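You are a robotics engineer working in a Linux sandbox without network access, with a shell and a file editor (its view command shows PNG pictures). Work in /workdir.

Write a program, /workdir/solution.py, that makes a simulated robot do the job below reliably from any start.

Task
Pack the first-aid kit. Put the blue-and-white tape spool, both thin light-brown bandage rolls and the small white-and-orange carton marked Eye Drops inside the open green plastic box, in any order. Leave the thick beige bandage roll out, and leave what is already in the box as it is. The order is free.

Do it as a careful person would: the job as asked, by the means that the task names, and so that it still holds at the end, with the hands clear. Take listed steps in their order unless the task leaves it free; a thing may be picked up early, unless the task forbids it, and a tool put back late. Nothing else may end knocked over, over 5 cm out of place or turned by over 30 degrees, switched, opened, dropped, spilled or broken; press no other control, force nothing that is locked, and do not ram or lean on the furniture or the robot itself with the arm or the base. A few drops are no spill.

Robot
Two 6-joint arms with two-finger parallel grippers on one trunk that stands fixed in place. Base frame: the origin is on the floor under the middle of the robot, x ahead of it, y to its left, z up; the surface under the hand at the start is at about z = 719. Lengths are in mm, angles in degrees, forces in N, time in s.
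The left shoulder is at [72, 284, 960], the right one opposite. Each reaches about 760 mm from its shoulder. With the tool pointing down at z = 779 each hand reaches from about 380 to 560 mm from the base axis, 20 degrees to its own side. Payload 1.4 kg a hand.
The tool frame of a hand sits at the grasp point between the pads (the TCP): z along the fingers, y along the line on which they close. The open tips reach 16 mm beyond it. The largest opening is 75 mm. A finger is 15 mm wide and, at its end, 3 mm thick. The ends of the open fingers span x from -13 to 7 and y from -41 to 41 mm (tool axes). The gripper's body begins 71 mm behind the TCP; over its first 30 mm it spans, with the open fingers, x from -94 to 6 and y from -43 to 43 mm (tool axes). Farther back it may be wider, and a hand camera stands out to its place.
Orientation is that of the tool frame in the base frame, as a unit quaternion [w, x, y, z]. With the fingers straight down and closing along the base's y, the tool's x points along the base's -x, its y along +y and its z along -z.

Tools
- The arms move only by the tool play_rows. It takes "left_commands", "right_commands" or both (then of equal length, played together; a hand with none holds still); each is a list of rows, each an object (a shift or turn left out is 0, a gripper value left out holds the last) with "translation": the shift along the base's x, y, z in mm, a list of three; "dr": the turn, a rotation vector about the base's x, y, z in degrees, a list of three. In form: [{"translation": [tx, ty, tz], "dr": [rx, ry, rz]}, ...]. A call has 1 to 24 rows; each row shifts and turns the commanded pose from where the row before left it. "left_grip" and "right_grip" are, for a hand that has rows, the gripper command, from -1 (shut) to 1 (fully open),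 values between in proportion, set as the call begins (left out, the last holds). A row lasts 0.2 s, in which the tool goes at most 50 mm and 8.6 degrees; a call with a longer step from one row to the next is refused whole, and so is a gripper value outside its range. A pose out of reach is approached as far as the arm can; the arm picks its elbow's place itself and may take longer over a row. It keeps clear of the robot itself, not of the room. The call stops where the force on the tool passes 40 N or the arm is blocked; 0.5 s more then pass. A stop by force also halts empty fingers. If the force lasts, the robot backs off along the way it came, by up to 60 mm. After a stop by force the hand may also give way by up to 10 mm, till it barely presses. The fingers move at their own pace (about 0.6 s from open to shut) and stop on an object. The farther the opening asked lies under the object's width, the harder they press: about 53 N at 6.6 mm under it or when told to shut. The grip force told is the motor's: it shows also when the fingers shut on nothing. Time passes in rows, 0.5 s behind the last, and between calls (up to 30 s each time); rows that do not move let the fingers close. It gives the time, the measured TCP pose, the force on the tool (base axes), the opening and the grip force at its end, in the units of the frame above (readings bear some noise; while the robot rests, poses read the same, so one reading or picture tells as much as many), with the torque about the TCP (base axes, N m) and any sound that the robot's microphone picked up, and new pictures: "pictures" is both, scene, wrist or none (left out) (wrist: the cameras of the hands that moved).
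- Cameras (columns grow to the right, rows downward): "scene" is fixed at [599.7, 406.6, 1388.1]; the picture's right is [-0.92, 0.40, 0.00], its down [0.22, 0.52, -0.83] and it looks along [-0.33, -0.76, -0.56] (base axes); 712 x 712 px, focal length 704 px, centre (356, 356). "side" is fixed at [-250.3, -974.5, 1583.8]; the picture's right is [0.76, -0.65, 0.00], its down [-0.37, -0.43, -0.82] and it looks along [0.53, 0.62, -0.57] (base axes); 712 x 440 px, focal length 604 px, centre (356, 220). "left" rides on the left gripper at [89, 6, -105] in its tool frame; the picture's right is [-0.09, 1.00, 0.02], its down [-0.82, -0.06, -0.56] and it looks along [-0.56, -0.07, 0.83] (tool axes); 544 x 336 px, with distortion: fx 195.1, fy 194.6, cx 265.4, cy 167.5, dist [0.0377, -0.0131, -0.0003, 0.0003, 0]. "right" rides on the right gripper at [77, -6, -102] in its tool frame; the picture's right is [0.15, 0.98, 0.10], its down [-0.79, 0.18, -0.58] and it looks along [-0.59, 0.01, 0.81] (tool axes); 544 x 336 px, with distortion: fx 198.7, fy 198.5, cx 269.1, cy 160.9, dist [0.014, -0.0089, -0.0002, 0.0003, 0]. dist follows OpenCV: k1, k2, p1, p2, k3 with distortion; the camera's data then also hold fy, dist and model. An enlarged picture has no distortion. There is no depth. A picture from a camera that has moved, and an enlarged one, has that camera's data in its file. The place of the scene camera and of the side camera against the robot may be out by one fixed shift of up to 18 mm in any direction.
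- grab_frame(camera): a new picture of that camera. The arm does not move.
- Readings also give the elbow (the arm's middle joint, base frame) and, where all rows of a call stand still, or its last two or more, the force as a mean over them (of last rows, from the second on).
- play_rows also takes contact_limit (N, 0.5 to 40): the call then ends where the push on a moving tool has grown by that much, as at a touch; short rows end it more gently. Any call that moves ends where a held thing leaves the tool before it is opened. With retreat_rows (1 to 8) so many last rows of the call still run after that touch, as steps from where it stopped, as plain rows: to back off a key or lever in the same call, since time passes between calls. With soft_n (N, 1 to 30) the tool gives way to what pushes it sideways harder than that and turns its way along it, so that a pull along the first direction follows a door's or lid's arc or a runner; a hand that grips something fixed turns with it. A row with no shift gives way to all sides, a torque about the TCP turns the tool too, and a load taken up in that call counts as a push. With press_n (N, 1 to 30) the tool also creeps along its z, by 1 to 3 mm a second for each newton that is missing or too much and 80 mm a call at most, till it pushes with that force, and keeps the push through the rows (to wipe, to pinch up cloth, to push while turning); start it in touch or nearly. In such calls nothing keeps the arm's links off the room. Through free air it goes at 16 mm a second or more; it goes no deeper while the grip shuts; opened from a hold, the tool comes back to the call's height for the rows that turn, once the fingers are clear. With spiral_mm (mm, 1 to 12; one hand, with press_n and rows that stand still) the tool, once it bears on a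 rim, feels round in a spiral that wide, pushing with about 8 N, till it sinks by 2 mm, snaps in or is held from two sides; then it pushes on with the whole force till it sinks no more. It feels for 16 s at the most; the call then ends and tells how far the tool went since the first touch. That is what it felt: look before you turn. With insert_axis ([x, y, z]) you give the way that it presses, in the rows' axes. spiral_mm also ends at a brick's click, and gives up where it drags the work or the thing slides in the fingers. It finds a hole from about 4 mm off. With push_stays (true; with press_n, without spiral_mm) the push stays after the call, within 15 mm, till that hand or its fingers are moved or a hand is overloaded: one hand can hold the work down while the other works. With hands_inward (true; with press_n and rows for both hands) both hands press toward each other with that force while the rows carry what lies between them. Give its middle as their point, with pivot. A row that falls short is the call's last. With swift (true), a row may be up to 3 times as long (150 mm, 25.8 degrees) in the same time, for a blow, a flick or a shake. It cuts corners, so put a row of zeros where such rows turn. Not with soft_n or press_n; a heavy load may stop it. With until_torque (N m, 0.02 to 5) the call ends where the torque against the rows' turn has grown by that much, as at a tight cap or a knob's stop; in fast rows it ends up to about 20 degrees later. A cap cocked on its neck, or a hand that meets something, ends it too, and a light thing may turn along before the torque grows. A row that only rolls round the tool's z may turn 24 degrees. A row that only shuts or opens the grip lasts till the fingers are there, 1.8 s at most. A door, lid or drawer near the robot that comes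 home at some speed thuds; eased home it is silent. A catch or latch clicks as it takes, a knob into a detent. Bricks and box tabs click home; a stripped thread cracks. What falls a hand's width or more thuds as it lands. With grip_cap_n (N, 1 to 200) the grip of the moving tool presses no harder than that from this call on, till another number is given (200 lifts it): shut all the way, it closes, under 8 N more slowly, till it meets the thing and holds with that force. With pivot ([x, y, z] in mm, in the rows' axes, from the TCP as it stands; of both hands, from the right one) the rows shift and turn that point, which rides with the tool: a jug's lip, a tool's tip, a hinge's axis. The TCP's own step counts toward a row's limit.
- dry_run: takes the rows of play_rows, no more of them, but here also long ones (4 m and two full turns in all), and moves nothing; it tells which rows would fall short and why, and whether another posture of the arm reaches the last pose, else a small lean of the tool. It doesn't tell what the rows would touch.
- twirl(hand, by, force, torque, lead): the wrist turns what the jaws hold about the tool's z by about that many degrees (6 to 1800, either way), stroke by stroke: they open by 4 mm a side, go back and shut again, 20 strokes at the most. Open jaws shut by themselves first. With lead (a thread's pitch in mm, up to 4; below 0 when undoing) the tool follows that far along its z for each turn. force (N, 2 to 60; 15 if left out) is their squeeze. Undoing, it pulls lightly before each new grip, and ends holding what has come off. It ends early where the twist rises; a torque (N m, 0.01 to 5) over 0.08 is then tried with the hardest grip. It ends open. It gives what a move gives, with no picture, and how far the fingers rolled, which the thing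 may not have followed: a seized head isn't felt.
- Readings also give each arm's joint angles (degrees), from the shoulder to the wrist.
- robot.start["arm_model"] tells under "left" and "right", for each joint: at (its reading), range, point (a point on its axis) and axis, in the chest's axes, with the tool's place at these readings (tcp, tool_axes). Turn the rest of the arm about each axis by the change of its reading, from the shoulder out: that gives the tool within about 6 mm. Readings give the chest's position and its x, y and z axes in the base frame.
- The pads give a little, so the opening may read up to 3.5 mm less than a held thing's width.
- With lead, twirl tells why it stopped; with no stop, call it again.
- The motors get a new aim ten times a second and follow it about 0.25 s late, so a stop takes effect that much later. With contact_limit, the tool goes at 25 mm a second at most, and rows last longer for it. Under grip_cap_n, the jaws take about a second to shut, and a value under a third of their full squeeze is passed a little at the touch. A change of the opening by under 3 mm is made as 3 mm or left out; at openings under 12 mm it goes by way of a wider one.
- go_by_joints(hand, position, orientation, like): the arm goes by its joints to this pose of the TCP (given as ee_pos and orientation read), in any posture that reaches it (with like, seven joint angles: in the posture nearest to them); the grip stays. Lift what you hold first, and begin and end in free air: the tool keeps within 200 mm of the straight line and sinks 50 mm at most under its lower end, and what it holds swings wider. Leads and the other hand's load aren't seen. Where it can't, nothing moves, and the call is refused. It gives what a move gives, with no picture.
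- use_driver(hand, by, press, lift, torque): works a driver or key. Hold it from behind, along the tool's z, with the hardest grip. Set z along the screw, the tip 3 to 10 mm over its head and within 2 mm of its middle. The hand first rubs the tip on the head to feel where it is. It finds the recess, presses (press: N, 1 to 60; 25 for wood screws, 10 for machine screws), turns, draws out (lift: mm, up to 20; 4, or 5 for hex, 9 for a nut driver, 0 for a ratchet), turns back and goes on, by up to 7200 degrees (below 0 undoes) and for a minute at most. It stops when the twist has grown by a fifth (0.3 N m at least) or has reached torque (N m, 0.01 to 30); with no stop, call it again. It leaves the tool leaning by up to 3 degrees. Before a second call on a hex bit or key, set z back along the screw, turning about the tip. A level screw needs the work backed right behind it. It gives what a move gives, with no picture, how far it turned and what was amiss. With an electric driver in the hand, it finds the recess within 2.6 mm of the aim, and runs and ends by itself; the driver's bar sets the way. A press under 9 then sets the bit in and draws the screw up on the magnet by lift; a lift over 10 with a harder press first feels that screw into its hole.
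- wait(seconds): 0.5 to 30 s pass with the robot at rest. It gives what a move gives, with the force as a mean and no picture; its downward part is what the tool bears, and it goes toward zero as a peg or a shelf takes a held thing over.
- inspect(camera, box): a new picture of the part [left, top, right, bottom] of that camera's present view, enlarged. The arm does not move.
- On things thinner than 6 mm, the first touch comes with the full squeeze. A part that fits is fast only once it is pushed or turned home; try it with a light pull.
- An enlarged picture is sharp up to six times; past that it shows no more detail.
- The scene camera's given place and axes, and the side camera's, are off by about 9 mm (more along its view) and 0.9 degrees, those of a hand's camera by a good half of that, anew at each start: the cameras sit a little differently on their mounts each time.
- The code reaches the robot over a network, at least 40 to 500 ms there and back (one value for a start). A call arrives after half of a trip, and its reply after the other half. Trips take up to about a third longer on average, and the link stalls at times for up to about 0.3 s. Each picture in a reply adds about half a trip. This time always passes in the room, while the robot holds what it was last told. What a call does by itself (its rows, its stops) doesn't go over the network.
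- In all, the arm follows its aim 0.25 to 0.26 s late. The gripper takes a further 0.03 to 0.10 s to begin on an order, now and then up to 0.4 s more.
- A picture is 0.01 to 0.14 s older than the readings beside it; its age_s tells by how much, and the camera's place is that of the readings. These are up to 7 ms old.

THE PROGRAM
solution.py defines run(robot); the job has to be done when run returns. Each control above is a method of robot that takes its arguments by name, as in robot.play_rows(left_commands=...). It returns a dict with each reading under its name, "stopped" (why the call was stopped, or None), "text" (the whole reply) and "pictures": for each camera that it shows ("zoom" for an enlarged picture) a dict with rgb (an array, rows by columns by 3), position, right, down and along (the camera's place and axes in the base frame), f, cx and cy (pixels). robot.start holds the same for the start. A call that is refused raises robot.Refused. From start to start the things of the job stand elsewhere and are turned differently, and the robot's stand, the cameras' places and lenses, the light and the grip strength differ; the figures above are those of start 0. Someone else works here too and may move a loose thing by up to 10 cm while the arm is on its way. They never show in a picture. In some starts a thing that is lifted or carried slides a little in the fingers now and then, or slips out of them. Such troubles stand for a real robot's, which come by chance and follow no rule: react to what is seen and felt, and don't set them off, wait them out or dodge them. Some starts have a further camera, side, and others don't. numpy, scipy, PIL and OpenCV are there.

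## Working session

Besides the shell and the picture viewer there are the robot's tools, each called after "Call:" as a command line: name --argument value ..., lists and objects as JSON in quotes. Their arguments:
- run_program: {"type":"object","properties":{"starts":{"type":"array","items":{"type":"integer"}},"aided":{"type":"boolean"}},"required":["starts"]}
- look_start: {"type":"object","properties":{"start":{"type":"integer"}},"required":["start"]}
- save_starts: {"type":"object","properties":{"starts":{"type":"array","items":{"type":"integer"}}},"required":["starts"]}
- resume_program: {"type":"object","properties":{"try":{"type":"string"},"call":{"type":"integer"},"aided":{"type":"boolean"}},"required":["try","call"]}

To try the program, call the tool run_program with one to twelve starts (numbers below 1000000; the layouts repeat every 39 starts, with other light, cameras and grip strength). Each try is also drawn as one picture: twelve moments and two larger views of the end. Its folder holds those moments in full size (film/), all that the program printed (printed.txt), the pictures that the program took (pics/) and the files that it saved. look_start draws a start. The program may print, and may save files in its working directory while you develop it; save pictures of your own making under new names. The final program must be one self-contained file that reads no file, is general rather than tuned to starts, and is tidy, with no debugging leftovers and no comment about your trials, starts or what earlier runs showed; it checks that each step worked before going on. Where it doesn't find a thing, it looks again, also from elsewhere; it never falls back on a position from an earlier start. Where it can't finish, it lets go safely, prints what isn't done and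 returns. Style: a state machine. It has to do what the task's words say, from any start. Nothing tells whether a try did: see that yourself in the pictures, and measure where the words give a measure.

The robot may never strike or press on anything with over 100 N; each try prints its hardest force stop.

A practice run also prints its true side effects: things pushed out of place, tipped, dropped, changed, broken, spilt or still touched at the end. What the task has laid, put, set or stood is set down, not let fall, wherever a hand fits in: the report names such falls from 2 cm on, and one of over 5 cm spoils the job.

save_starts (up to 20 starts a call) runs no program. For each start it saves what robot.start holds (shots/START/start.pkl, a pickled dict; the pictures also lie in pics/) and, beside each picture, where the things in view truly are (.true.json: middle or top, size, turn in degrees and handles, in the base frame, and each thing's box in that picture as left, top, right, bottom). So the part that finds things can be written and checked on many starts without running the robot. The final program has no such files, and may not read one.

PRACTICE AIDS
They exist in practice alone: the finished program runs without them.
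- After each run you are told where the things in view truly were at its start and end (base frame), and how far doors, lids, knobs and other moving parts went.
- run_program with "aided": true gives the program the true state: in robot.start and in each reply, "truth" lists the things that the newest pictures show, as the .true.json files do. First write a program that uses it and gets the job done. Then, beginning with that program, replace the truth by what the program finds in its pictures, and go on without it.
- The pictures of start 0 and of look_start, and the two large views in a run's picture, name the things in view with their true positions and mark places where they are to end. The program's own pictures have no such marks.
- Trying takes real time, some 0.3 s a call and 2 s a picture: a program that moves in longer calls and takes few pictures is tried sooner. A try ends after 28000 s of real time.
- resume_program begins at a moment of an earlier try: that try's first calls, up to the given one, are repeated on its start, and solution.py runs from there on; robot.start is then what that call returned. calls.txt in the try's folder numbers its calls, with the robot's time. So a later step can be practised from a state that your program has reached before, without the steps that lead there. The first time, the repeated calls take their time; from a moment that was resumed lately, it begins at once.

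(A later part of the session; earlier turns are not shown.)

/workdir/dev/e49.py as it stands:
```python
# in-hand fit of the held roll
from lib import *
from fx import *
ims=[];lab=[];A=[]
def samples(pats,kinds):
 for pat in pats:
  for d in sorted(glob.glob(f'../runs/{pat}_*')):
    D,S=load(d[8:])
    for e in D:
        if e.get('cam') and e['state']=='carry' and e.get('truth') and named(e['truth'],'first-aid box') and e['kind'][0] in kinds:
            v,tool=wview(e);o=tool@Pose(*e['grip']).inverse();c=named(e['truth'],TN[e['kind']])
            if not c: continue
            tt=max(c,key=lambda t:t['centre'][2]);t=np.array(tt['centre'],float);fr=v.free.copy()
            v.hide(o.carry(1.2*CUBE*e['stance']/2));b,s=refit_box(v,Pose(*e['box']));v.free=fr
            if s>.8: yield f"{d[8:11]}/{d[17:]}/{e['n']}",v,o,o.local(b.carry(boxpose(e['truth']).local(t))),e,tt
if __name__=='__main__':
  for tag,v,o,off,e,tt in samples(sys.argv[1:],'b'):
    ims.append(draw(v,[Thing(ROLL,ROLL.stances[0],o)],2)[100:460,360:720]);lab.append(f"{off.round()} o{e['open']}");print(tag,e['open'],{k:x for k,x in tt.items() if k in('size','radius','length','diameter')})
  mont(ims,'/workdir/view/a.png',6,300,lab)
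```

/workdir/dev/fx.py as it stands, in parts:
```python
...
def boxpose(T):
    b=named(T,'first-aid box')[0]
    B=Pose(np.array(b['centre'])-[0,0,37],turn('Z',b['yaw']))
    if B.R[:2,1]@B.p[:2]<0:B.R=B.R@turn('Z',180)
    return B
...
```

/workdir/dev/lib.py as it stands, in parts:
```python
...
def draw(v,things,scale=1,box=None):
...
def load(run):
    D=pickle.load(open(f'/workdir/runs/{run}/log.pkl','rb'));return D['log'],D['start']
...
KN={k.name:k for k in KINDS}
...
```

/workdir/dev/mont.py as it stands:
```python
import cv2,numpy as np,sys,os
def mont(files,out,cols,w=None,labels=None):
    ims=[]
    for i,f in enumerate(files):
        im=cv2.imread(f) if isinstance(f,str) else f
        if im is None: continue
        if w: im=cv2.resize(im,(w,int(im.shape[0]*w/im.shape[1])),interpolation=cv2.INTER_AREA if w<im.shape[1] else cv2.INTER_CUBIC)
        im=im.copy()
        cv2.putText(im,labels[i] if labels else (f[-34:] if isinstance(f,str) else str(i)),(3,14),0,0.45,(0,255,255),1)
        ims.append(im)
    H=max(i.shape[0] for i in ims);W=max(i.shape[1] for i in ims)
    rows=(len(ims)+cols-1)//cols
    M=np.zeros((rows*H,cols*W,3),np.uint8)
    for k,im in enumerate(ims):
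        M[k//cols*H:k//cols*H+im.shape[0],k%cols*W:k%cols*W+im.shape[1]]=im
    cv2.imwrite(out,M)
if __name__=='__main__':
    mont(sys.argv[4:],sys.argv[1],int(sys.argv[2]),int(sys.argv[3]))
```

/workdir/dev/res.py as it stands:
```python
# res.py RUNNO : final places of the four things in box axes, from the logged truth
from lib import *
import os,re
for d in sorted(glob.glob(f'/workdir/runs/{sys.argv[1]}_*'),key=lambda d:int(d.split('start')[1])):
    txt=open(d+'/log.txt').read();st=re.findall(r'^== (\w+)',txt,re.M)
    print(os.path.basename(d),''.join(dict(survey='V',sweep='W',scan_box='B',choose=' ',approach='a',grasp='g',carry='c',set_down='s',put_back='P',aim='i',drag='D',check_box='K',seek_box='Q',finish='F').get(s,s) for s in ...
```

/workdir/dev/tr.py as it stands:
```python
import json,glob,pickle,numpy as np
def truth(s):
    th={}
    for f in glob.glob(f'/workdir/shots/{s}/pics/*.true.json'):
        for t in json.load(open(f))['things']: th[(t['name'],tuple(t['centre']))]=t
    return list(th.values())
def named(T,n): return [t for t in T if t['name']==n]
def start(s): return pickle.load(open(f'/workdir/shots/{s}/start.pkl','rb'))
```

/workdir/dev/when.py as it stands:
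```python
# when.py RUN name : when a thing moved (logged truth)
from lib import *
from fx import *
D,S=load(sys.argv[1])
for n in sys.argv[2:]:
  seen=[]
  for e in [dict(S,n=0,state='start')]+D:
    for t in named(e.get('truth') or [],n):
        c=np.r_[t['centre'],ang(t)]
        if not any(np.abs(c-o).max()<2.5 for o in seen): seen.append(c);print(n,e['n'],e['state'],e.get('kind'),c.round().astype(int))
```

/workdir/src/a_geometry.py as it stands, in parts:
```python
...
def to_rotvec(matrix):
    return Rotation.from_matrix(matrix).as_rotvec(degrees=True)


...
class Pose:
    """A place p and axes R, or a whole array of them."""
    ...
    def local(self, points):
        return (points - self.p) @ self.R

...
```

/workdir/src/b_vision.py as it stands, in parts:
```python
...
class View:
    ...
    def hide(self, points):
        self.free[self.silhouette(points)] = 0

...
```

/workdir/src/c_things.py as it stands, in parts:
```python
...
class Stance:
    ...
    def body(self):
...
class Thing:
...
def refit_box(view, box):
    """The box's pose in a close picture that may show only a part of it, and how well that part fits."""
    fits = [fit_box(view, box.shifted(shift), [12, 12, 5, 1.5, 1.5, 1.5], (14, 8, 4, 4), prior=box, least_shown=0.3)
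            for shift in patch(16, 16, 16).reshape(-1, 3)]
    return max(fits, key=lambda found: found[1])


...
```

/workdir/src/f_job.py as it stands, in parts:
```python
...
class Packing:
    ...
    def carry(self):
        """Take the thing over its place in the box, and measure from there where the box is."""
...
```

Call:
run_program --starts '[56,57,58,48,80,82,83,84]' --aided true

```text
start 56: the program ran to its end; ended at 396 s after 200 calls; force stops 0; side effects: none; picture: runs/017_start56/film.png
truly, at the start (base frame, mm): tape spool middle [730.0, -250.0, 736.0], turned 84.0 degrees; first-aid box middle [647.0, -387.0, 760.0], turned -132.0 degrees; bandage roll middle [579.0, -150.0, 736.0]; bandage roll middle [529.0, -246.0, 735.0]; eye drop carton middle [541.0, -53.0, 738.0], turned 105.0 degrees; tablet strip middle [489.0, -415.0, 737.0], turned -138.0 degrees; plaster pack middle [482.0, -407.0, 729.0], turned -139.0 degrees; antiseptic bottle middle [587.0, -332.0, 739.0], turned -42.0 degrees; tube cap middle [516.0, -501.0, 734.0], turned -37.0 degrees; ointment tube middle [539.0, -469.0, 729.0], turned -37.0 degrees; medicine spoon middle [590.0, -405.0, 730.0], turned -131.0 degrees; vitamin strip middle [621.0, -382.0, 729.0], turned -132.0 degrees; short tablet strip middle [641.0, -303.0, 742.0], turned 47.0 degrees; cut tablet strip middle [631.0, -332.0, 729.0], turned -132.0 degrees; crepe bandage middle [584.0, -497.0, 745.0]; empty foil wrapper middle [628.0, -412.0, 733.0], its own corners [[609.0, -386.0, 732.0], [596.0, -414.0, 733.0], [648.0, -439.0, 732.0], [661.0, -411.0, 731.0]], 100% lying open
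truly, at the end (base frame, mm): tape spool middle [580.0, -327.0, 763.0], turned 41.0 degrees; first-aid box middle [647.0, -387.0, 760.0], turned -133.0 degrees; bandage roll middle [677.0, -443.0, 743.0]; bandage roll middle [684.0, -376.0, 768.0]; eye drop carton middle [624.0, -389.0, 747.0], turned -42.0 degrees; tablet strip middle [489.0, -415.0, 737.0], turned -138.0 degrees; plaster pack middle [482.0, -407.0, 729.0], turned -139.0 degrees; antiseptic bottle middle [588.0, -329.0, 739.0], turned -43.0 degrees; tube cap middle [516.0, -501.0, 734.0], turned -37.0 degrees; ointment tube middle [539.0, -469.0, 729.0], turned -37.0 degrees; medicine spoon middle [589.0, -404.0, 730.0], turned -132.0 degrees; vitamin strip middle [622.0, -382.0, 729.0], turned -133.0 degrees; crepe bandage middle [584.0, -497.0, 745.0]; short tablet strip middle [642.0, -302.0, 742.0], turned 46.0 degrees; empty foil wrapper middle [628.0, -413.0, 732.0], its own corners [[608.0, -387.0, 732.0], [595.0, -415.0, 733.0], [647.0, -440.0, 731.0], [661.0, -412.0, 731.0]], 100% lying open; left bench drawer middle [238.0, -303.0, 594.0], slid to 0.0 (shut 0.0, open 330.0)
truly, parts that move: left bench drawer slides from 0 (shut) to 330 (open) mm: 0 at the start, 0 to 0 on the way, 0 at the end

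start 57: the program ran to its end; ended at 400 s after 201 calls; force stops 0; side effects: none; picture: runs/017_start57/film.png
truly, at the start (base frame, mm): tape spool middle [705.0, -299.0, 743.0], turned -45.0 degrees; first-aid box middle [617.0, -440.0, 767.0], turned -138.0 degrees; bandage roll middle [570.0, -198.0, 742.0]; bandage roll middle [512.0, -288.0, 742.0]; eye drop carton middle [474.0, -119.0, 745.0], turned -110.0 degrees; tablet strip middle [462.0, -462.0, 743.0], turned -132.0 degrees; plaster pack middle [455.0, -454.0, 735.0], turned -132.0 degrees; tube cap middle [476.0, -541.0, 741.0], turned -42.0 degrees; antiseptic bottle middle [562.0, -379.0, 745.0], turned -48.0 degrees; ointment tube middle [502.0, -512.0, 736.0], turned -42.0 degrees; medicine spoon middle [558.0, -453.0, 736.0], turned -136.0 degrees; crepe bandage middle [544.0, -544.0, 752.0]; bottle cap middle [594.0, -350.0, 745.0], turned -48.0 degrees; vitamin strip middle [592.0, -433.0, 736.0], turned -137.0 degrees; cut tablet strip middle [605.0, -384.0, 735.0], turned -138.0 degrees; empty foil wrapper middle [596.0, -463.0, 739.0], its own corners [[579.0, -435.0, 739.0], [563.0, -462.0, 739.0], [613.0, -492.0, 738.0], [629.0, -465.0, 738.0]], 100% lying open
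truly, at the end (base frame, mm): tape spool middle [546.0, -372.0, 770.0], turned -75.0 degrees; first-aid box middle [611.0, -435.0, 767.0], turned -138.0 degrees; bandage roll middle [641.0, -422.0, 776.0]; bandage roll middle [639.0, -498.0, 749.0]; eye drop carton middle [570.0, -440.0, 752.0], turned -43.0 degrees; tablet strip middle [462.0, -462.0, 743.0], turned -132.0 degrees; plaster pack middle [455.0, -454.0, 735.0], turned -132.0 degrees; antiseptic bottle middle [557.0, -373.0, 745.0], turned -47.0 degrees; tube cap middle [476.0, -541.0, 741.0], turned -42.0 degrees; ointment tube middle [502.0, -512.0, 736.0], turned -42.0 degrees; medicine spoon middle [551.0, -448.0, 736.0], turned -137.0 degrees; bottle cap middle [588.0, -344.0, 745.0], turned -47.0 degrees; crepe bandage middle [544.0, -544.0, 752.0]; vitamin strip middle [586.0, -425.0, 736.0], turned -137.0 degrees; empty foil wrapper middle [588.0, -459.0, 738.0], its own corners [[572.0, -431.0, 739.0], [559.0, -454.0, 739.0], [601.0, -488.0, 741.0], [619.0, -464.0, 738.0]], 100% lying open; cut tablet strip middle [600.0, -378.0, 735.0], turned -138.0 degrees

start 58: the program ran to its end; ended at 583 s after 275 calls; force stops 0; side effects: none; picture: runs/017_start58/film.png
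truly, at the start (base frame, mm): tape spool middle [649.0, -361.0, 727.0], turned -117.0 degrees; first-aid box middle [577.0, -470.0, 751.0], turned -139.0 degrees; bandage roll middle [535.0, -227.0, 727.0]; bandage roll middle [474.0, -316.0, 726.0]; eye drop carton middle [367.0, -287.0, 729.0], turned -136.0 degrees; tablet strip middle [419.0, -477.0, 728.0], turned -147.0 degrees; plaster pack middle [414.0, -468.0, 719.0], turned -147.0 degrees; antiseptic bottle middle [523.0, -408.0, 729.0], turned -49.0 degrees; ointment tube middle [461.0, -540.0, 720.0], turned -43.0 degrees; tube cap middle [434.0, -569.0, 725.0], turned -43.0 degrees; medicine spoon middle [517.0, -482.0, 720.0], turned -137.0 degrees; short tablet strip middle [580.0, -386.0, 733.0], turned 41.0 degrees; vitamin strip middle [552.0, -462.0, 720.0], turned -138.0 degrees; cut tablet strip middle [566.0, -414.0, 720.0], turned -139.0 degrees; crepe bandage middle [502.0, -573.0, 736.0]; empty foil wrapper middle [555.0, -493.0, 723.0], its own corners [[539.0, -465.0, 723.0], [523.0, -491.0, 723.0], [572.0, -522.0, 722.0], [588.0, -495.0, 722.0]], 100% lying open
truly, at the end (base frame, mm): tape spool middle [513.0, -407.0, 754.0], turned 143.0 degrees; first-aid box middle [576.0, -471.0, 751.0], turned -139.0 degrees; bandage roll middle [597.0, -533.0, 734.0]; bandage roll middle [610.0, -458.0, 759.0]; eye drop carton middle [548.0, -472.0, 738.0], turned 129.0 degrees; tablet strip middle [419.0, -477.0, 728.0], turned -147.0 degrees; plaster pack middle [414.0, -468.0, 719.0], turned -147.0 degrees; antiseptic bottle middle [523.0, -408.0, 729.0], turned -49.0 degrees; ointment tube middle [461.0, -540.0, 720.0], turned -43.0 degrees; tube cap middle [434.0, -569.0, 725.0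], turned -43.0 degrees; medicine spoon middle [517.0, -482.0, 720.0], turned -138.0 degrees; short tablet strip middle [580.0, -387.0, 733.0], turned 41.0 degrees; vitamin strip middle [552.0, -463.0, 720.0], turned -139.0 degrees; crepe bandage middle [502.0, -573.0, 736.0]; empty foil wrapper middle [554.0, -494.0, 723.0], its own corners [[538.0, -465.0, 723.0], [521.0, -491.0, 724.0], [569.0, -523.0, 722.0], [587.0, -497.0, 722.0]], 100% lying open; tablet strip middle [588.0, -306.0, 717.0], turned -45.0 degrees
truly, parts that move: left bench drawer slides from 0 (shut) to 330 (open) mm: 0 at the start, 0 to 0 on the way, 0 at the end

start 48: the program ran to its end; ended at 439 s after 203 calls; force stops 0; side effects: none; picture: runs/017_start48/film.png
truly, at the start (base frame, mm): tape spool middle [707.0, -238.0, 740.0], turned -178.0 degrees; first-aid box middle [624.0, -364.0, 764.0], turned -133.0 degrees; bandage roll middle [558.0, -126.0, 740.0]; bandage roll middle [507.0, -221.0, 739.0]; eye drop carton middle [430.0, -172.0, 742.0], turned -20.0 degrees; plaster pack middle [463.0, -377.0, 733.0], turned -145.0 degrees; tablet strip middle [468.0, -386.0, 741.0], turned -145.0 degrees; antiseptic bottle middle [565.0, -308.0, 743.0], turned -43.0 degrees; tube cap middle [492.0, -476.0, 738.0], turned -37.0 degrees; ointment tube middle [516.0, -445.0, 733.0], turned -37.0 degrees; left bench drawer middle [215.0, -276.0, 598.0], slid to 0.0 (shut 0.0, open 330.0); medicine spoon middle [566.0, -381.0, 734.0], turned -132.0 degrees; short tablet strip middle [619.0, -280.0, 746.0], turned 47.0 degrees; vitamin strip middle [598.0, -359.0, 733.0], turned -132.0 degrees; cut tablet strip middle [608.0, -308.0, 733.0], turned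 -133.0 degrees; crepe bandage middle [560.0, -473.0, 749.0]
truly, at the end (base frame, mm): tape spool middle [556.0, -316.0, 768.0], turned 153.0 degrees; first-aid box middle [628.0, -369.0, 764.0], turned -130.0 degrees; bandage roll middle [653.0, -357.0, 773.0]; bandage roll middle [670.0, -425.0, 746.0]; eye drop carton middle [589.0, -378.0, 752.0], turned -38.0 degrees; plaster pack middle [463.0, -377.0, 733.0], turned -145.0 degrees; tablet strip middle [468.0, -386.0, 741.0], turned -145.0 degrees; antiseptic bottle middle [567.0, -316.0, 743.0], turned -38.0 degrees; tube cap middle [492.0, -476.0, 738.0], turned -37.0 degrees; ointment tube middle [516.0, -445.0, 733.0], turned -37.0 degrees; left bench drawer middle [215.0, -276.0, 598.0], slid to 0.0 (shut 0.0, open 330.0); medicine spoon middle [576.0, -390.0, 734.0], turned -129.0 degrees; short tablet strip middle [618.0, -285.0, 746.0], turned 50.0 degrees; crepe bandage middle [560.0, -473.0, 749.0]; vitamin strip middle [602.0, -365.0, 733.0], turned -129.0 degrees; tablet strip middle [621.0, -201.0, 730.0], turned -39.0 degrees
truly, parts that move: left bench drawer slides from 0 (shut) to 330 (open) mm: 0 at the start, 0 to 0 on the way, 0 at the end

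start 80: the program ran to its end; ended at 595 s after 233 calls; force stops 0; side effects: none; picture: runs/017_start80/film.png
truly, at the start (base frame, mm): tape spool middle [340.0, 92.0, 741.0], turned 174.0 degrees; first-aid box middle [478.0, 13.0, 765.0], turned -38.0 degrees; bandage roll middle [247.0, -74.0, 740.0]; bandage roll middle [346.0, -117.0, 739.0]; eye drop carton middle [236.0, -338.0, 743.0], turned 17.0 degrees; tablet strip middle [316.0, -5.0, 730.0], turned 56.0 degrees; cotton wool wad middle [389.0, 35.0, 736.0]; short tablet strip middle [395.0, 0.0, 747.0], turned 142.0 degrees; bottle cap middle [393.0, -25.0, 743.0], turned 52.0 degrees; cotton bud pouch middle [416.0, 139.0, 735.0]; cut tablet strip middle [424.0, -8.0, 733.0], turned -38.0 degrees; antiseptic bottle middle [470.0, 58.0, 746.0], turned -37.0 degrees; antiseptic bottle middle [427.0, -51.0, 743.0], turned 52.0 degrees; vitamin strip middle [475.0, -13.0, 734.0], turned -37.0 degrees; bottle cap middle [506.0, 105.0, 746.0], turned -37.0 degrees; plaster pack middle [513.0, -148.0, 733.0], turned -63.0 degrees
truly, at the end (base frame, mm): tape spool middle [457.0, 23.0, 777.0], turned 113.0 degrees; first-aid box middle [477.0, 12.0, 765.0], turned -38.0 degrees; bandage roll middle [416.0, -59.0, 767.0]; bandage roll middle [529.0, 46.0, 747.0]; eye drop carton middle [479.0, -21.0, 752.0], turned 71.0 degrees; cotton bud pouch middle [416.0, 139.0, 735.0]; plaster pack middle [513.0, -148.0, 733.0], turned -63.0 degrees; tablet strip middle [523.0, -143.0, 741.0], turned -62.0 degrees; foil tablet strip middle [476.0, 197.0, 731.0], turned -40.0 degrees; antiseptic bottle middle [427.0, -53.0, 743.0], turned 52.0 degrees; cotton wool wad middle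 [389.0, 35.0, 736.0]; bottle cap middle [393.0, -27.0, 743.0], turned 52.0 degrees; tablet strip middle [316.0, -5.0, 730.0], turned 56.0 degrees; short tablet strip middle [394.0, -1.0, 746.0], turned 142.0 degrees; antiseptic bottle middle [468.0, 57.0, 746.0], turned -37.0 degrees; bottle cap middle [504.0, 104.0, 746.0], turned -37.0 degrees

start 82: the program ran to its end; ended at 376 s after 201 calls; force stops 0; side effects: none; picture: runs/017_start82/film.png
truly, at the start (base frame, mm): tape spool middle [706.0, -231.0, 729.0], turned 30.0 degrees; first-aid box middle [643.0, -351.0, 753.0], turned -130.0 degrees; bandage roll middle [563.0, -118.0, 729.0]; bandage roll middle [517.0, -216.0, 728.0]; eye drop carton middle [463.0, -67.0, 731.0], turned -25.0 degrees; plaster pack middle [487.0, -382.0, 722.0], turned -130.0 degrees; tablet strip middle [495.0, -389.0, 730.0], turned -129.0 degrees; antiseptic bottle middle [580.0, -299.0, 732.0], turned -39.0 degrees; bottle cap middle [607.0, -265.0, 732.0], turned -39.0 degrees; ointment tube middle [539.0, -438.0, 722.0], turned -34.0 degrees; tube cap middle [517.0, -471.0, 727.0], turned -34.0 degrees; medicine spoon middle [586.0, -372.0, 723.0], turned -128.0 degrees; short tablet strip middle [632.0, -267.0, 735.0], turned 50.0 degrees; cut tablet strip middle [624.0, -297.0, 722.0], turned -129.0 degrees; vitamin strip middle [617.0, -347.0, 722.0], turned -129.0 degrees; tablet strip middle [630.0, -189.0, 719.0], turned -36.0 degrees
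truly, at the end (base frame, mm): tape spool middle [574.0, -298.0, 757.0], turned 34.0 degrees; first-aid box middle [645.0, -353.0, 753.0], turned -128.0 degrees; bandage roll middle [666.0, -337.0, 762.0]; bandage roll middle [691.0, -406.0, 735.0]; eye drop carton middle [608.0, -368.0, 739.0], turned -34.0 degrees; plaster pack middle [487.0, -382.0, 722.0], turned -130.0 degrees; tablet strip middle [495.0, -389.0, 730.0], turned -129.0 degrees; antiseptic bottle middle [581.0, -301.0, 732.0], turned -38.0 degrees; bottle cap middle [608.0, -267.0, 732.0], turned -38.0 degrees; ointment tube middle [539.0, -438.0, 722.0], turned -34.0 degrees; tube cap middle [517.0, -471.0, 727.0], turned -34.0 degrees; medicine spoon middle [587.0, -376.0, 724.0], turned -128.0 degrees; short tablet strip middle [633.0, -269.0, 735.0], turned 51.0 degrees; cut tablet strip middle [625.0, -298.0, 722.0], turned -128.0 degrees; vitamin strip middle [621.0, -349.0, 722.0], turned -128.0 degrees; tablet strip middle [630.0, -189.0, 719.0], turned -36.0 degrees

start 83: the program ran to its end; ended at 454 s after 201 calls; force stops 0; side effects: none; picture: runs/017_start83/film.png
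truly, at the start (base frame, mm): tape spool middle [668.0, -245.0, 738.0], turned -164.0 degrees; first-aid box middle [591.0, -374.0, 762.0], turned -133.0 degrees; bandage roll middle [525.0, -137.0, 737.0]; bandage roll middle [474.0, -231.0, 737.0]; eye drop carton middle [354.0, -253.0, 740.0], turned -36.0 degrees; tablet strip middle [440.0, -402.0, 738.0], turned -144.0 degrees; plaster pack middle [435.0, -393.0, 730.0], turned -144.0 degrees; tube cap middle [459.0, -486.0, 736.0], turned -37.0 degrees; ointment tube middle [482.0, -455.0, 731.0], turned -37.0 degrees; antiseptic bottle middle [532.0, -318.0, 740.0], turned -43.0 degrees; medicine spoon middle [533.0, -392.0, 731.0], turned -132.0 degrees; crepe bandage middle [527.0, -484.0, 747.0]; bottle cap middle [561.0, -286.0, 740.0], turned -43.0 degrees; vitamin strip middle [565.0, -369.0, 731.0], turned -132.0 degrees; empty foil wrapper middle [572.0, -399.0, 734.0], its own corners [[553.0, -372.0, 734.0], [539.0, -400.0, 734.0], [591.0, -426.0, 733.0], [605.0, -398.0, 733.0]], 100% lying open; cut tablet strip middle [575.0, -319.0, 730.0], turned -133.0 degrees
truly, at the end (base frame, mm): tape spool middle [524.0, -323.0, 766.0], turned -178.0 degrees; first-aid box middle [592.0, -373.0, 762.0], turned -134.0 degrees; bandage roll middle [613.0, -362.0, 770.0]; bandage roll middle [625.0, -437.0, 744.0]; eye drop carton middle [559.0, -364.0, 749.0], turned -42.0 degrees; tablet strip middle [440.0, -402.0, 738.0], turned -144.0 degrees; plaster pack middle [435.0, -393.0, 730.0], turned -144.0 degrees; tube cap middle [459.0, -486.0, 736.0], turned -37.0 degrees; ointment tube middle [482.0, -455.0, 731.0], turned -37.0 degrees; antiseptic bottle middle [532.0, -318.0, 740.0], turned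 -43.0 degrees; medicine spoon middle [534.0, -391.0, 731.0], turned -132.0 degrees; crepe bandage middle [527.0, -484.0, 747.0]; bottle cap middle [561.0, -286.0, 740.0], turned -43.0 degrees; vitamin strip middle [567.0, -368.0, 731.0], turned -133.0 degrees; empty foil wrapper middle [572.0, -398.0, 734.0], its own corners [[553.0, -372.0, 734.0], [539.0, -400.0, 734.0], [591.0, -425.0, 733.0], [605.0, -397.0, 733.0]], 100% lying open; cut tablet strip middle [576.0, -318.0, 730.0], turned -133.0 degrees

start 84: the program ran to its end; ended at 368 s after 196 calls; force stops 0; side effects: none; picture: runs/017_start84/film.png
truly, at the start (base frame, mm): tape spool middle [692.0, -308.0, 731.0], turned 138.0 degrees; first-aid box middle [605.0, -428.0, 755.0], turned -138.0 degrees; bandage roll middle [560.0, -186.0, 731.0]; bandage roll middle [501.0, -276.0, 730.0]; eye drop carton middle [506.0, -161.0, 733.0], turned 177.0 degrees; plaster pack middle [442.0, -432.0, 724.0], turned -137.0 degrees; tablet strip middle [449.0, -440.0, 732.0], turned -136.0 degrees; antiseptic bottle middle [551.0, -367.0, 734.0], turned -48.0 degrees; bottle cap middle [583.0, -338.0, 734.0], turned -48.0 degrees; ointment tube middle [490.0, -499.0, 724.0], turned -42.0 degrees; tube cap middle [464.0, -528.0, 729.0], turned -42.0 degrees; medicine spoon middle [546.0, -441.0, 725.0], turned -136.0 degrees; short tablet strip middle [607.0, -344.0, 737.0], turned 42.0 degrees; cut tablet strip middle [594.0, -371.0, 724.0], turned -138.0 degrees; vitamin strip middle [580.0, -421.0, 724.0], turned -137.0 degrees; tablet strip middle [616.0, -266.0, 721.0], turned -44.0 degrees
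truly, at the end (base frame, mm): tape spool middle [543.0, -362.0, 759.0], turned 134.0 degrees; first-aid box middle [606.0, -426.0, 755.0], turned -139.0 degrees; bandage roll middle [624.0, -490.0, 739.0]; bandage roll middle [641.0, -422.0, 764.0]; eye drop carton middle [577.0, -420.0, 742.0], turned 134.0 degrees; plaster pack middle [442.0, -432.0, 724.0], turned -137.0 degrees; tablet strip middle [449.0, -440.0, 732.0], turned -136.0 degrees; antiseptic bottle middle [552.0, -364.0, 734.0], turned -48.0 degrees; bottle cap middle [583.0, -335.0, 734.0], turned -48.0 degrees; ointment tube middle [490.0, -499.0, 724.0], turned -42.0 degrees; tube cap middle [464.0, -528.0, 729.0], turned -42.0 degrees; medicine spoon middle [546.0, -438.0, 725.0], turned -137.0 degrees; short tablet strip middle [609.0, -342.0, 737.0], turned 42.0 degrees; cut tablet strip middle [594.0, -370.0, 724.0], turned -138.0 degrees; tablet strip middle [616.0, -266.0, 721.0], turned -44.0 degrees; vitamin strip middle [585.0, -420.0, 724.0], turned -138.0 degrees
```

```bash
cd /workdir/dev; cat > rep.sh <<'E'
python res.py $1; python fx.py $1 | sed -E 's/(; | )[a-z -]*(strip|cap|bottle|wrapper|wad): [0-9]+mm y-?[0-9] t-?[0-9]\b//g; s/^0.._start//'; python pe.py $1 | sed -E 's/ [lt]-?0//g'
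E
bash rep.sh 017; awk '/== approach tape/{p=1} p' ../runs/017_start58/log.txt | grep -E "==|#|STOP|grip_cap" | grep -v "# scan\|# gain\|# lean\|pitch costs" | tr -s ' ' | cut -c1-150 | head -70
```

```text
017_start48 VKB aigcsB aaigcsB aigcsB aigcsB V F 
017_start56 VKB aigcsB aigcsB aigcsB aaigcKcsB V F 
017_start57 VKB aigcsB aaigcsB aigcsB aigcsB V F 
017_start58 VKB aiaigcsB aigcsB aigcsB aaiaig aig aiD aaigcsB V F 
017_start80 VKBB aaigcsB aaigcsB V a W aigcsB aiaigcsB V F 
017_start82 VKB aigcsB aaigcsB aigcsB aigcsB V F 
017_start83 VKB aigcsB aigcsB aigcsB aigcsB V F 
017_start84 VKB aaigcsB aigcsB aigcsB aigcsB V F 
48 band(-25,11,46)y101t1 band(16,68,19)y90t1 eye (32,-24,25)y92t0 tape(6,-89,41)y103t6 | first-aid box: 6mm y3 t0; medicine spoon: 13mm y3 t0
56 band(-33,20,45)y101t1 band(20,60,20)y68t1 eye (17,-15,24)y91t0 tape(2,-90,40)y174t5 |
57 band(-31,10,46)y99t2 band(21,66,19)y82t0 eye (34,-24,22)y95t16 tape(6,-90,40)y63t6 | first-aid box: 8mm y0 t0; medicine spoon: 9mm y-1 t2
58 band(-34,12,45)y100t1 band(25,61,20)y80t2 eye (22,-18,24)y88t0 tape(6,-90,40)y102t6 | 
80 band(-4,-94,39)y2t1 band(20,59,19)y72t2 eye (22,-25,24)y109t1 tape(-23,-4,49)y151t8 | tablet strip: 249mm y62 t0
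82 band(-26,7,46)y100t1 band(13,69,19)y88t1 eye (35,-20,23)y94t15 tape(0,-90,41)y162t5 | first-aid box: 3mm y2 t0; medicine spoon: 4mm y0 t32
83 band(-23,7,45)y101t0 band(23,68,19)y72t0 eye (16,-30,24)y92t0 tape(11,-84,41)y136t3 |
84 band(-29,20,46)y97t8 band(28,60,21)y74t2 eye (18,-24,24)y93t0 tape(6,-90,41)y93t5 |; medicine spoon: 3mm y-1 t0
start48 b(16,65,y90) e(3,-2,1,y-0) T(7,-1,9) | e(12,-20,y0) e(-14,-14,1,y-88) T(5,1,-2) | b(-28,15,y100 l10) e(-4,-0,-1,y1) T(7,0,-2) | t(4,-80,y90 t12) e(-9,4,-2) T(5,-0,-6)
start56 b(20,60,y70 l10) e(1,-0,0,y-1) T(3,-1,2) | e(16,-15,y90) e(-1,-2,0,y1) T(3,0,-1) | b(-28,15,y100 l10) e(8,1,-2,y2) T(5,-0,6) | t(4,-80,y90 t18) e(-7,7,-3) T(7,-2,-5)
start57 b(20,60,y70 l10) e(9,-4,-3,y-2) T(3,-0,2) | e(12,-20,y0) e(-16,-17,-5,y-85) T(3,0,-8) | b(-32,15,y100 l10) e(-6,0,-4,y0) T(5,-0,-5) | t(4,-80,y90 t12) e(-10,4,-3) T(0,1,-5)
start58 b(24,60,y80) e(0,-1,-3,y-1) T(6,-1,-6) | e(20,-15,y90 l-6) e(-3,-0,-0,y-2) T(2,-0,11) | b(-32,10,y100 l10 t-6) e(3,1,-5,y0) T(3,-0,2) | t(4,-80,y90) e(-9,4,-3) T(1,0,-1)
start80 b(20,60,y70 l-10 t-6) e(-2,0,-1,y3) T(3,-0,4) | e(24,-25,y110 l-6 t-12) e(-3,3,3,y2) T(2,0,14) | t(-28,0,y20) e(-2,-6,3) T(2,-1,5) | b(8,-80,y0 l10 t-12) e(-16,8,-5,y2) T(0,0,9)
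start82 b(16,65,y90) e(6,-0,-2,y-1) T(4,-0,4) | e(12,-15,y0) e(-16,-14,-3,y-83) T(3,-0,-8) | b(-28,15,y100 l10) e(-8,2,-4,y1) T(4,-1,-5) | t(0,-80,y90 t12) e(-8,5,-2) T(2,-0,-2)
start83 b(24,60,y70) e(4,-7,-3,y0) T(7,-1,-2) | e(12,-30,y90) e(-1,-4,-3,y2) T(3,0,0) | b(-28,15,y100) e(-10,-0,-5,y1) T(6,-1,-8) | t(8,-80,y90 t6) e(-5,-0,-5) T(4,1,-9)
start84 b(28,60,y70 t-12) e(-0,-1,1,y3) T(4,-0,2) | e(16,-25,y90) e(-0,-1,-0,y3) T(7,-0,5) | b(-28,15,y100 l10) e(4,-1,-1,y-3) T(3,0,4) | t(4,-80,y90 t12) e(-9,4,-2) T(4,0,-6)
b 16 median [ 0.4 -0.2 -2.5  3.9 -0.3  1.8] mad [ 6.6  1.2  2.2  1.4  0.4  5.1]
e 8 median [-3.2 -3.1 -0.0  3.0  0.1 -0.5] mad [ 4.0  6.7  3.0  0.9  0.4  9.5]
t 8 median [-8.5  3.8 -2.5  3.0 -0.0 -5.1] mad [ 1.3  1.3  0.7  2.1  0.7  2.7]
== approach tape spool
 # grasp ([82], 39.0, 42.0, array([ 643.8, -348.4, 725.9]), array([160.0, 35.0, 49.0, 512.0]))
 # finds [('t', 1.0, array([ 671.1, -359.9, 722.8]), 1.0), ('t', 0.38, array([ 694.6, -375.6, 729.2]), 149.0)]
 # grasp ([78], 39.0, 42.0, array([ 666.6, -355.6, 733.6]), array([155.0, 31.0, 46.0, 514.0]))
== approach tape spool
 # grasp ([77], 39.0, 42.0, array([ 666.6, -355.6, 733.6]), array([155.0, 31.0, 46.0, 514.0]))
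 # finds [('t', 1.0, array([ 668.3, -361.7, 720.7]), 7.0), ('t', 0.55, array([ 690.2, -379.7, 722.4]), 139.0)]
 # grasp ([84], 39.0, 45.0, array([ 663.9, -357.1, 735.2]), array([154.0, 34.0, 48.0, 508.0]))
== aim tape spool
 # refine 0.2 [-0.9 -1.3 -0.5] [-0.1 0.0 -0.0]
== approach tape spool
 # grasp ([83], 39.0, 45.0, array([ 663.9, -357.1, 735.2]), array([154.0, 34.0, 48.0, 508.0]))
 # finds [('t', 1.0, array([ 670.4, -360.0, 720.6]), -1.0), ('t', 0.34, array([ 689.8, -377.8, 729.9]), 133.0)]
 # grasp ([80], 39.0, 45.0, array([ 666.0, -355.4, 735.1]), array([154.0, 34.0, 48.0, 511.0]))
== aim tape spool
 # refine 0.15 [-0.6 -0.9 -0.5] [ 0.0 0.0 -0.0]
 # grasp ([80], 39.0, 45.0, array([ 666.0, -355.4, 735.1]), array([154.0, 34.0, 48.0, 511.0]))
== grasp tape spool
 # at grasp [ 3.9 -2.5 13.4]
== choose tape spool
== approach tape spool
 # grasp ([96], 39.0, 45.0, array([ 665.1, -356.4, 735.1]), array([151.0, 32.0, 22.0, 511.0]))
 # finds [('t', 1.0, array([ 659.6, -348.4, 718.9]), 2.0), ('t', 0.64, array([ 683.7, -354.4, 722.0]), 165.0)]
 # grasp ([89], 39.0, 40.0, array([ 654.3, -345.4, 730.0]), array([153.0, 24.0, 23.0, 503.0]))
== aim tape spool
 # refine 0.57 [ -3.8 -11.1 -2.5] [-1.1 -0.9 0.1]
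 # grasp ([123, 113, 124, 144, 211, 384], 39.0, 38.0, array([ 651.1, -356.7, 731.5]), array([155.0, 26.0, 12.0, 513.0]))
== grasp tape spool
 # at grasp [-0.7 -0.2 9.0]
== choose tape spool
== approach tape spool
 # grasp ([122, 94, 95, 112, 186, 375], 39.0, array([-16.9, 24.8, -0.0]), array([ 654.0, -361.8, 740.0]), array([153.0, 36.0, -73.0, 493.0]))
 # finds [('t', 0.99, array([ 649.9, -350.8, 725.8]), -3.0)]
 # grasp ([92, 86], 39.0, array([-16.9, 24.8, -0.0]), array([ 648.0, -353.2, 749.9]), array([156.0, 35.0, -72.0, 492.0]))
== aim tape spool
 # refine 0.98 [-6.2 -4.3 -3.4] [ 0.2 -0.4 0.1]
 # grasp ([92, 90], 39.0, array([-16.9, 24.8, -0.0]), array([ 642.1, -357.1, 746.9]), array([158.0, 35.0, -72.0, 495.0]))
== drag tape spool
 # at drag [ 4.2 -1.0 7.6]
== choose tape spool
== approach tape spool
 # grasp ([86], 39.0, 15.0, array([ 639.6, -356.5, 739.2]), array([162.0, 2.0, -52.0, 512.0]))
 # finds [('t', 0.79, array([ 621.4, -337.8, 726.3]), -0.0)]
 # grasp ([61], 39.0, 15.0, array([ 617.8, -339.8, 743.3]), array([165.0, -0.0, -49.0, 506.0]))
== approach tape spool
 # grasp ([60], 39.0, 15.0, array([ 617.8, -339.8, 743.3]), array([165.0, -0.0, -49.0, 506.0]))
 # finds [('t', 0.8, array([ 622.3, -333.1, 726.3]), 5.0)]
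 # grasp ([60], 39.0, 15.0, array([ 618.9, -335.4, 743.3]), array([166.0, -2.0, -54.0, 505.0]))
== aim tape spool
 # refine 0.81 [-3.3 -0.3 -1.8] [-0.0 0.1 0.0]
 # grasp ([61], 39.0, 15.0, array([ 615.6, -336.0, 741.5]), array([166.0, -2.0, -54.0, 502.0]))
== grasp tape spool
 # at grasp [-1.5 0.1 0.2]
 241 r t=514.1 n=6 p=[ 617.6 -336.1 741.7] lag=[-5.2 -0.4 -3.8] F=[-1.0 -0.4 2.1] o=40.0 g=13.7 grip_cap_n=12.00 right_grip=-1.00 
== carry tape spool
 # set down 0.0 [ 4.0 -80.0 43.0] [90.0 0.0 0.0] [175.0 11.0 39.0 465.0]
 # refit 0.96 [ 7.0 -7.5 2.1] [ 0.0 -1.9 -0.1]
== set_down tape spool
 # touch 2.59 [ 1.3 -0.1 -1.3]
== scan_box tape spool
== choose tape spool
== survey tape spool
 # leads [('tape', 0.46, array([ 596.8, -295.8, 728.4]))]
== choose tape spool
== finish tape spool
```

```bash
cd /workdir/dev; for s in 48 57 82; do python when.py 017_start$s 'eye drop carton' 'tape spool' | grep -v " start "; done; awk '/== grasp eye/{p=1} /# scan/{p=0} p' ../runs/017_start82/log.txt | grep -v cpu | tr -s ' ' | cut -c1-130 | tail -26;  python - <<'E'
from lib import *
ims=[];lab=[]
for r in (48,82):
    D,S=load(f'017_start{r}');P=[e for e in D if 'pic' in e];sd=[k for k,e in enumerate(P) if e['state']=='set_down']
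    for k in (sd[1]-2,sd[1]-1,sd[1],sd[1]+3):
        rgb=P[k]['pic']['rgb'];ims.append(np.clip(rgb[:280,80:460,::-1]*max(1,105/np.percentile(rgb,60)),0,255).astype(np.uint8));lab.append(f"{r}/{P[k]['n']} {P[k]['state']}")
mont(ims,'/workdir/view/a.png',4,400,lab)
E
```

```text
eye drop carton 80 carry eye-drop carton [ 596 -380  872  -43    1]
eye drop carton 96 set_down eye-drop carton [ 593 -379  752  -43    1]
eye drop carton 103 scan_box eye-drop carton [ 590 -378  752  -38    0]
tape spool 172 carry tape spool [ 565 -312  851  150   13]
tape spool 187 set_down tape spool [ 564 -320  769  151    7]
tape spool 194 scan_box tape spool [ 556 -316  768  153    6]
eye drop carton 77 carry eye-drop carton [ 585 -447  876  -43    1]
eye drop carton 95 set_down eye-drop carton [ 580 -443  754  -44    1]
eye drop carton 102 scan_box eye-drop carton [ 574 -446  752  -43   16]
eye drop carton 185 set_down tape spool [ 570 -440  752  -43   16]
tape spool 168 carry tape spool [ 553 -373  865  -75   13]
tape spool 185 set_down tape spool [ 548 -374  773  -75    8]
tape spool 192 scan_box tape spool [ 546 -372  770  -75    6]
eye drop carton 79 carry eye-drop carton [ 611 -368  858  -37    2]
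eye drop carton 95 set_down eye-drop carton [ 614 -366  741  -36    1]
eye drop carton 102 scan_box eye-drop carton [ 610 -365  740  -32    4]
eye drop carton 185 set_down tape spool [ 608 -369  739  -35   15]
tape spool 171 carry tape spool [ 574 -298  844   33   13]
tape spool 185 set_down tape spool [ 578 -299  759   32    8]
tape spool 192 scan_box tape spool [ 574 -298  757   34    5]
== set_down eye-drop carton
 80 r t=158.5 n=4 p=[ 614.1 -350.3 849.3] lag=[ 8.6 -6.4 8.6] F=[11.8 -3.0 1.1] o=54.9 g=9.8 
 81 r t=160.5 n=7 p=[ 621.0 -352.2 830.2] lag=[-7.2 1.4 21.7] F=[-10.5 2.6 0.2] o=54.9 g=9.7 
 82 r t=162.1 n=5 p=[ 623.4 -352.0 818.3] lag=[-2.5 -0.6 6.1] F=[-5.1 2.1 0.8] o=54.9 g=10.0 
 83 r t=163.7 n=5 p=[ 622.6 -351.8 803.2] lag=[-0.7 -0.9 9.0] F=[-15.3 4.0 -0.5] o=54.9 g=9.1 
 84 r t=164.9 n=3 p=[ 622.6 -352.5 803.2] lag=[-0.6 -0.7 -3.4] F=[-6.6 1.6 -0.1] o=54.9 g=9.7 
 85 r t=166.1 n=3 p=[ 623.4 -352.8 800.4] lag=[-0.9 -1.0 -2.6] F=[-11.0 1.5 1.4] o=54.9 g=9.6 
 86 r t=167.7 n=5 p=[ 624.0 -352.4 790.5] lag=[-1.1 -1.5 5.2] F=[ 0.6 -0.2 1.5] o=54.9 g=9.6 
 87 r t=169.3 n=5 p=[ 621.3 -351.9 775.2] lag=[-0.3 -1.8 8.0] F=[ 2.3 -0.6 1.6] o=54.9 g=9.7 
 88 r t=170.7 n=4 p=[ 622.3 -352.9 767.6] lag=[-3.0 -1.0 3.1] F=[-0.6 0.8 0.9] o=54.9 g=9.6 
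 89 r t=171.9 n=3 p=[ 619.4 -352.4 757.9] lag=[ 0.4 -2.2 1.2] F=[-7.0 2.0 1.7] o=54.9 g=9.5 
 90 r t=173.1 n=3 p=[ 622.6 -352.6 751.6] lag=[-3.3 -1.8 1.7] F=[-0.9 -0.5 0.5] o=54.9 g=9.8 
 91 r t=174.3 n=3 p=[ 623.0 -352.8 749.8] lag=[-1.3 -2.0 -1.1] F=[-5.4 2.0 1.6] o=54.9 g=9.7 
 92 r t=175.5 n=3 p=[ 623.3 -352.8 744.7] lag=[-1.5 -2.2 -1.0] F=[-2.1 0.8 0.9] o=54.9 g=9.6 
 93 r t=176.7 n=3 p=[ 625.3 -353.6 743.4] lag=[-3.6 -1.5 -4.7] F=[-0.7 1.0 1.3] o=54.9 g=9.7 
 94 r t=177.9 n=3 p=[ 625.8 -353.6 742.7] lag=[-4.6 -1.5 -9.1] F=[-6.8 2.4 3.1] o=54.9 g=9.8 
 # touch 4.91 [ 2.8 -0.7 -8.0]
 95 picture right
 96 r t=179.3 n=3 p=[ 624.8 -353.6 743.3] lag=[ -4.1 -1.4 -14.8] F=[-7.8 2.6 0.0] o=54.9 g=10.0 
 97 r t=180.8 n=1 p=[ 626.0 -353.0 743.3] lag=[-5.4 -1.9 -5.2] F=[ 2.9 -1.6 -0.2] o=66.0 g=0.1 right_grip=0.76 
== scan_box eye-drop carton
 98 r t=184.0 n=13 p=[ 602.6 -349.5 847.1] lag=[ 18.0 -5.4 -109.0] F=[ 3.8 -1.1 -0.3] o=66.0 g=0.0 
 99 r t=189.4 n=24 p=[ 609.4 -363.2 882.3] lag=[ -6.0 11.6 -24.4] F=[ 1.7 -0.4 -0.2] o=66.0 g=0.0 
 100 r t=192.8 n=13 p=[ 640.4 -397.3 892.8] lag=[-30.4 30.2 -6.9] F=[-4.7 1.7 -0.4] o=66.0 g=0.2 
 101 r t=193.8 n=1 p=[ 639.9 -397.0 893.0] lag=[ 0.1 -3.2 3.5] F=[-3.8 2.2 -1.2] o=75.0 g=0.1 right_grip=1.00 
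 102 picture right
```

View /workdir/view/a.png

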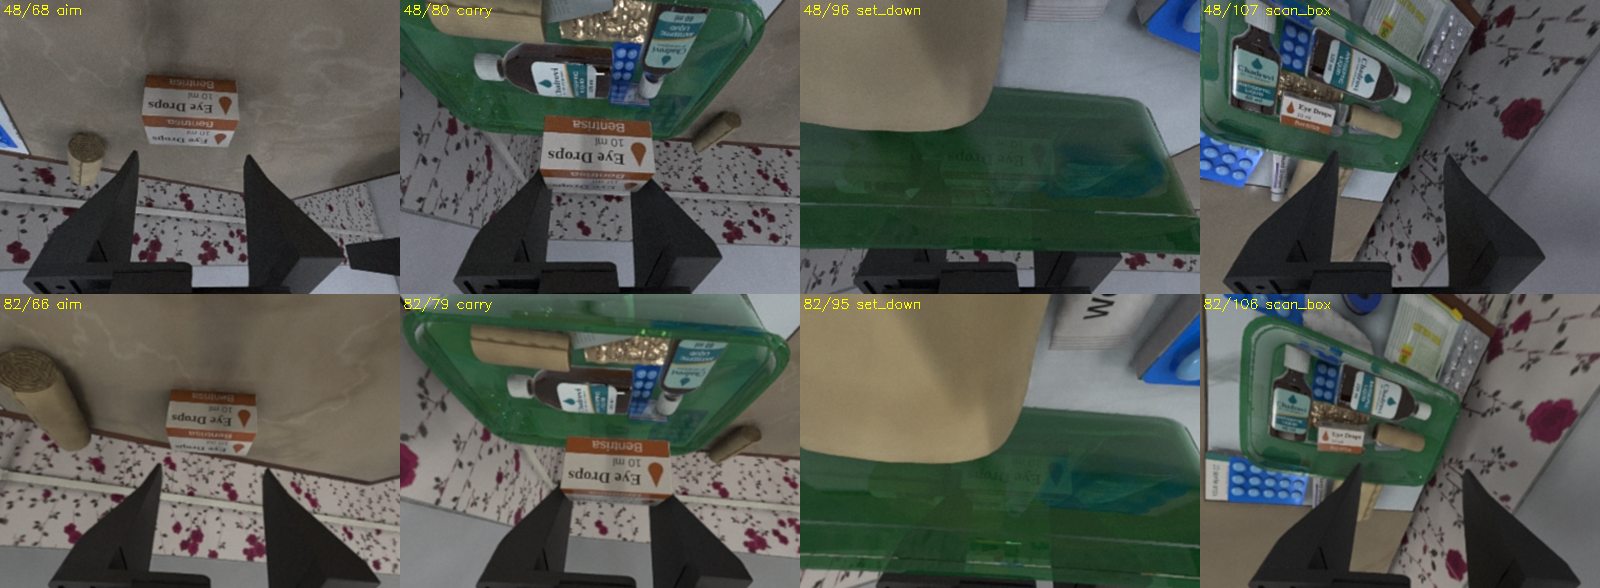

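```bash
cd /workdir/dev; cat > e51.py <<'E'
from e49 import *
for tag,v,o,off,e,tt in samples(['017'],'et'):
    K=KN[e['kind']];st=[s for s in (K.stances[0],K.stances[0].turned) if np.allclose(s.size,e['stance'])][0]
    fr=v.free.copy();v.hide(o.carry(1.2*st.body()));B=Pose(*e['box']);b,s=refit_box(v,B);v.free=fr;T=boxpose(e['truth'])
    print(tag,e['stance'],'off',off,'refit',round(s,2),B.local(b.p),to_rotvec(B.R.T@b.R),'scanbox-true',T.local(B.p),'thing true-read',(np.array(tt['centre'])-o.p)@B.R)
    if e['stance'][1]>50 or len(ims)<2: ims.append(draw(v,[Thing(K,st,o)],1.5,b));lab.append(tag)
mont(ims,'/workdir/view/a.png',2,None,lab)
E
python e51.py
```

```text
017/48/80 [ 31.0  56.0  30.0] off [-22.3   2.6   2.4] refit 1.0 [ 1.1 -3.1  0.5] [-0.4  0.2  0.3] scanbox-true [-4.8 -1.4 -7.6] thing true-read [ 25.3   0.8   9.5]
017/48/172 [ 39.0  39.0  26.0] off [-2.4  0.4  0.9] refit 0.87 [ 2.8  6.8  7.1] [ 1.7  1.0  0.1] scanbox-true [-6.1 -1.0 -7.2] thing true-read [ 1.0 -4.2  4.1]
017/56/75 [ 56.0  31.0  30.0] off [ 2.7 -0.3  0.4] refit 0.94 [ 0.3  5.6 -1.0] [ 0.5  0.3  0.1] scanbox-true [-0.0  2.2  0.5] thing true-read [-1.0 -4.1  1.2]
017/56/170 [ 39.0  39.0  26.0] off [-1.0  1.0  4.9] refit 0.95 [-8.2  7.6  8.1] [ 1.2  0.2 -0.2] scanbox-true [ 4.1  0.6 -7.1] thing true-read [ 2.3 -5.0  5.8]
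017/57/77 [ 31.0  56.0  30.0] off [-16.6  -0.4   4.4] refit 0.88 [ 1.2 -5.7 -0.3] [-0.8 -0.9 -0.6] scanbox-true [-1.0  4.0 -1.0] thing true-read [18.3 -0.3  5.1]
017/57/168 [ 39.0  39.0  26.0] off [-9.5 -0.5 -0.6] refit 0.86 [-2.1  3.1  0.7] [ 1.1  0.5  0.1] scanbox-true [-0.6  3.4 -1.2] thing true-read [  0.0 -13.5   3.8]
017/58/89 [ 56.0  31.0  30.0] off [  4.5   3.1 -10.8] refit 0.99 [ 4.1  6.8  3.6] [ 1.4  0.9  0.4] scanbox-true [-8.7 -7.0 -4.3] thing true-read [-0.1  7.0 -9.8]
017/58/245 [ 39.0  39.0  26.0] off [-1.7  1.6 -3.5] refit 0.96 [  0.2  10.3   2.1] [ 1.3  1.3 -0.1] scanbox-true [-8.9 -6.2 -4.3] thing true-read [ 0.6 -3.4  0.8]
017/80/84 [ 56.0  31.0  30.0] off [-1.8 -0.6 -5.5] refit 0.95 [ 7.3  3.4 -7.3] [-0.4 -0.4  0.9] scanbox-true [-10.4  -0.3   4.5] thing true-read [ 6.7 -3.3 -3.2]
017/80/148 [ 39.0  39.0  26.0] off [ 7.0 -1.2 -2.2] refit 1.0 [12.2  4.2 -3.7] [ 0.1 -0.3  0.2] scanbox-true [-10.0   0.4   4.6] thing true-read [ 5.6 -3.9 -3.0]
017/82/79 [ 31.0  56.0  30.0] off [-20.3  -2.3   4.6] refit 0.87 [-2.8  0.0  3.7] [-1.5 -0.1  0.7] scanbox-true [-1.4 -2.5 -4.1] thing true-read [23.1 -2.8  4.5]
017/82/171 [ 39.0  39.0  26.0] off [-4.9 -0.4 -0.5] refit 0.87 [-4.3  2.5 -1.0] [-0.9 -0.0 -0.1] scanbox-true [-2.3 -2.3 -3.9] thing true-read [-1.4 -7.2  4.1]
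017/83/79 [ 56.0  31.0  30.0] off [ 3.7 -1.8 -4.7] refit 0.95 [ 1.2  1.4 -2.0] [-2.1  0.0 -0.1] scanbox-true [ 2.8 -1.9  0.3] thing true-read [-2.6 -0.9 -4.1]
017/83/171 [ 39.0  39.0  26.0] off [ 0.2 -0.0  1.3] refit 0.87 [-21.5  22.7 -29.1] [-1.3  2.7 -0.2] scanbox-true [ 3.0 -2.7  0.1] thing true-read [-1.6 -3.5 -0.3]
017/84/79 [ 56.0  31.0  30.0] off [ 2.8  0.6 -4.9] refit 0.93 [ 0.7  2.0  1.4] [ 0.5 -0.1  0.1] scanbox-true [-1.4  3.2 -5.1] thing true-read [ 0.5 -1.1 -1.0]
017/84/165 [ 39.0  39.0  26.0] off [-5.1  2.5  3.7] refit 0.86 [ 0.6  4.6  4.3] [ 1.5 -0.6  0.8] scanbox-true [-3.1  3.2 -5.1] thing true-read [ 0.7 -8.9  7.8]
```

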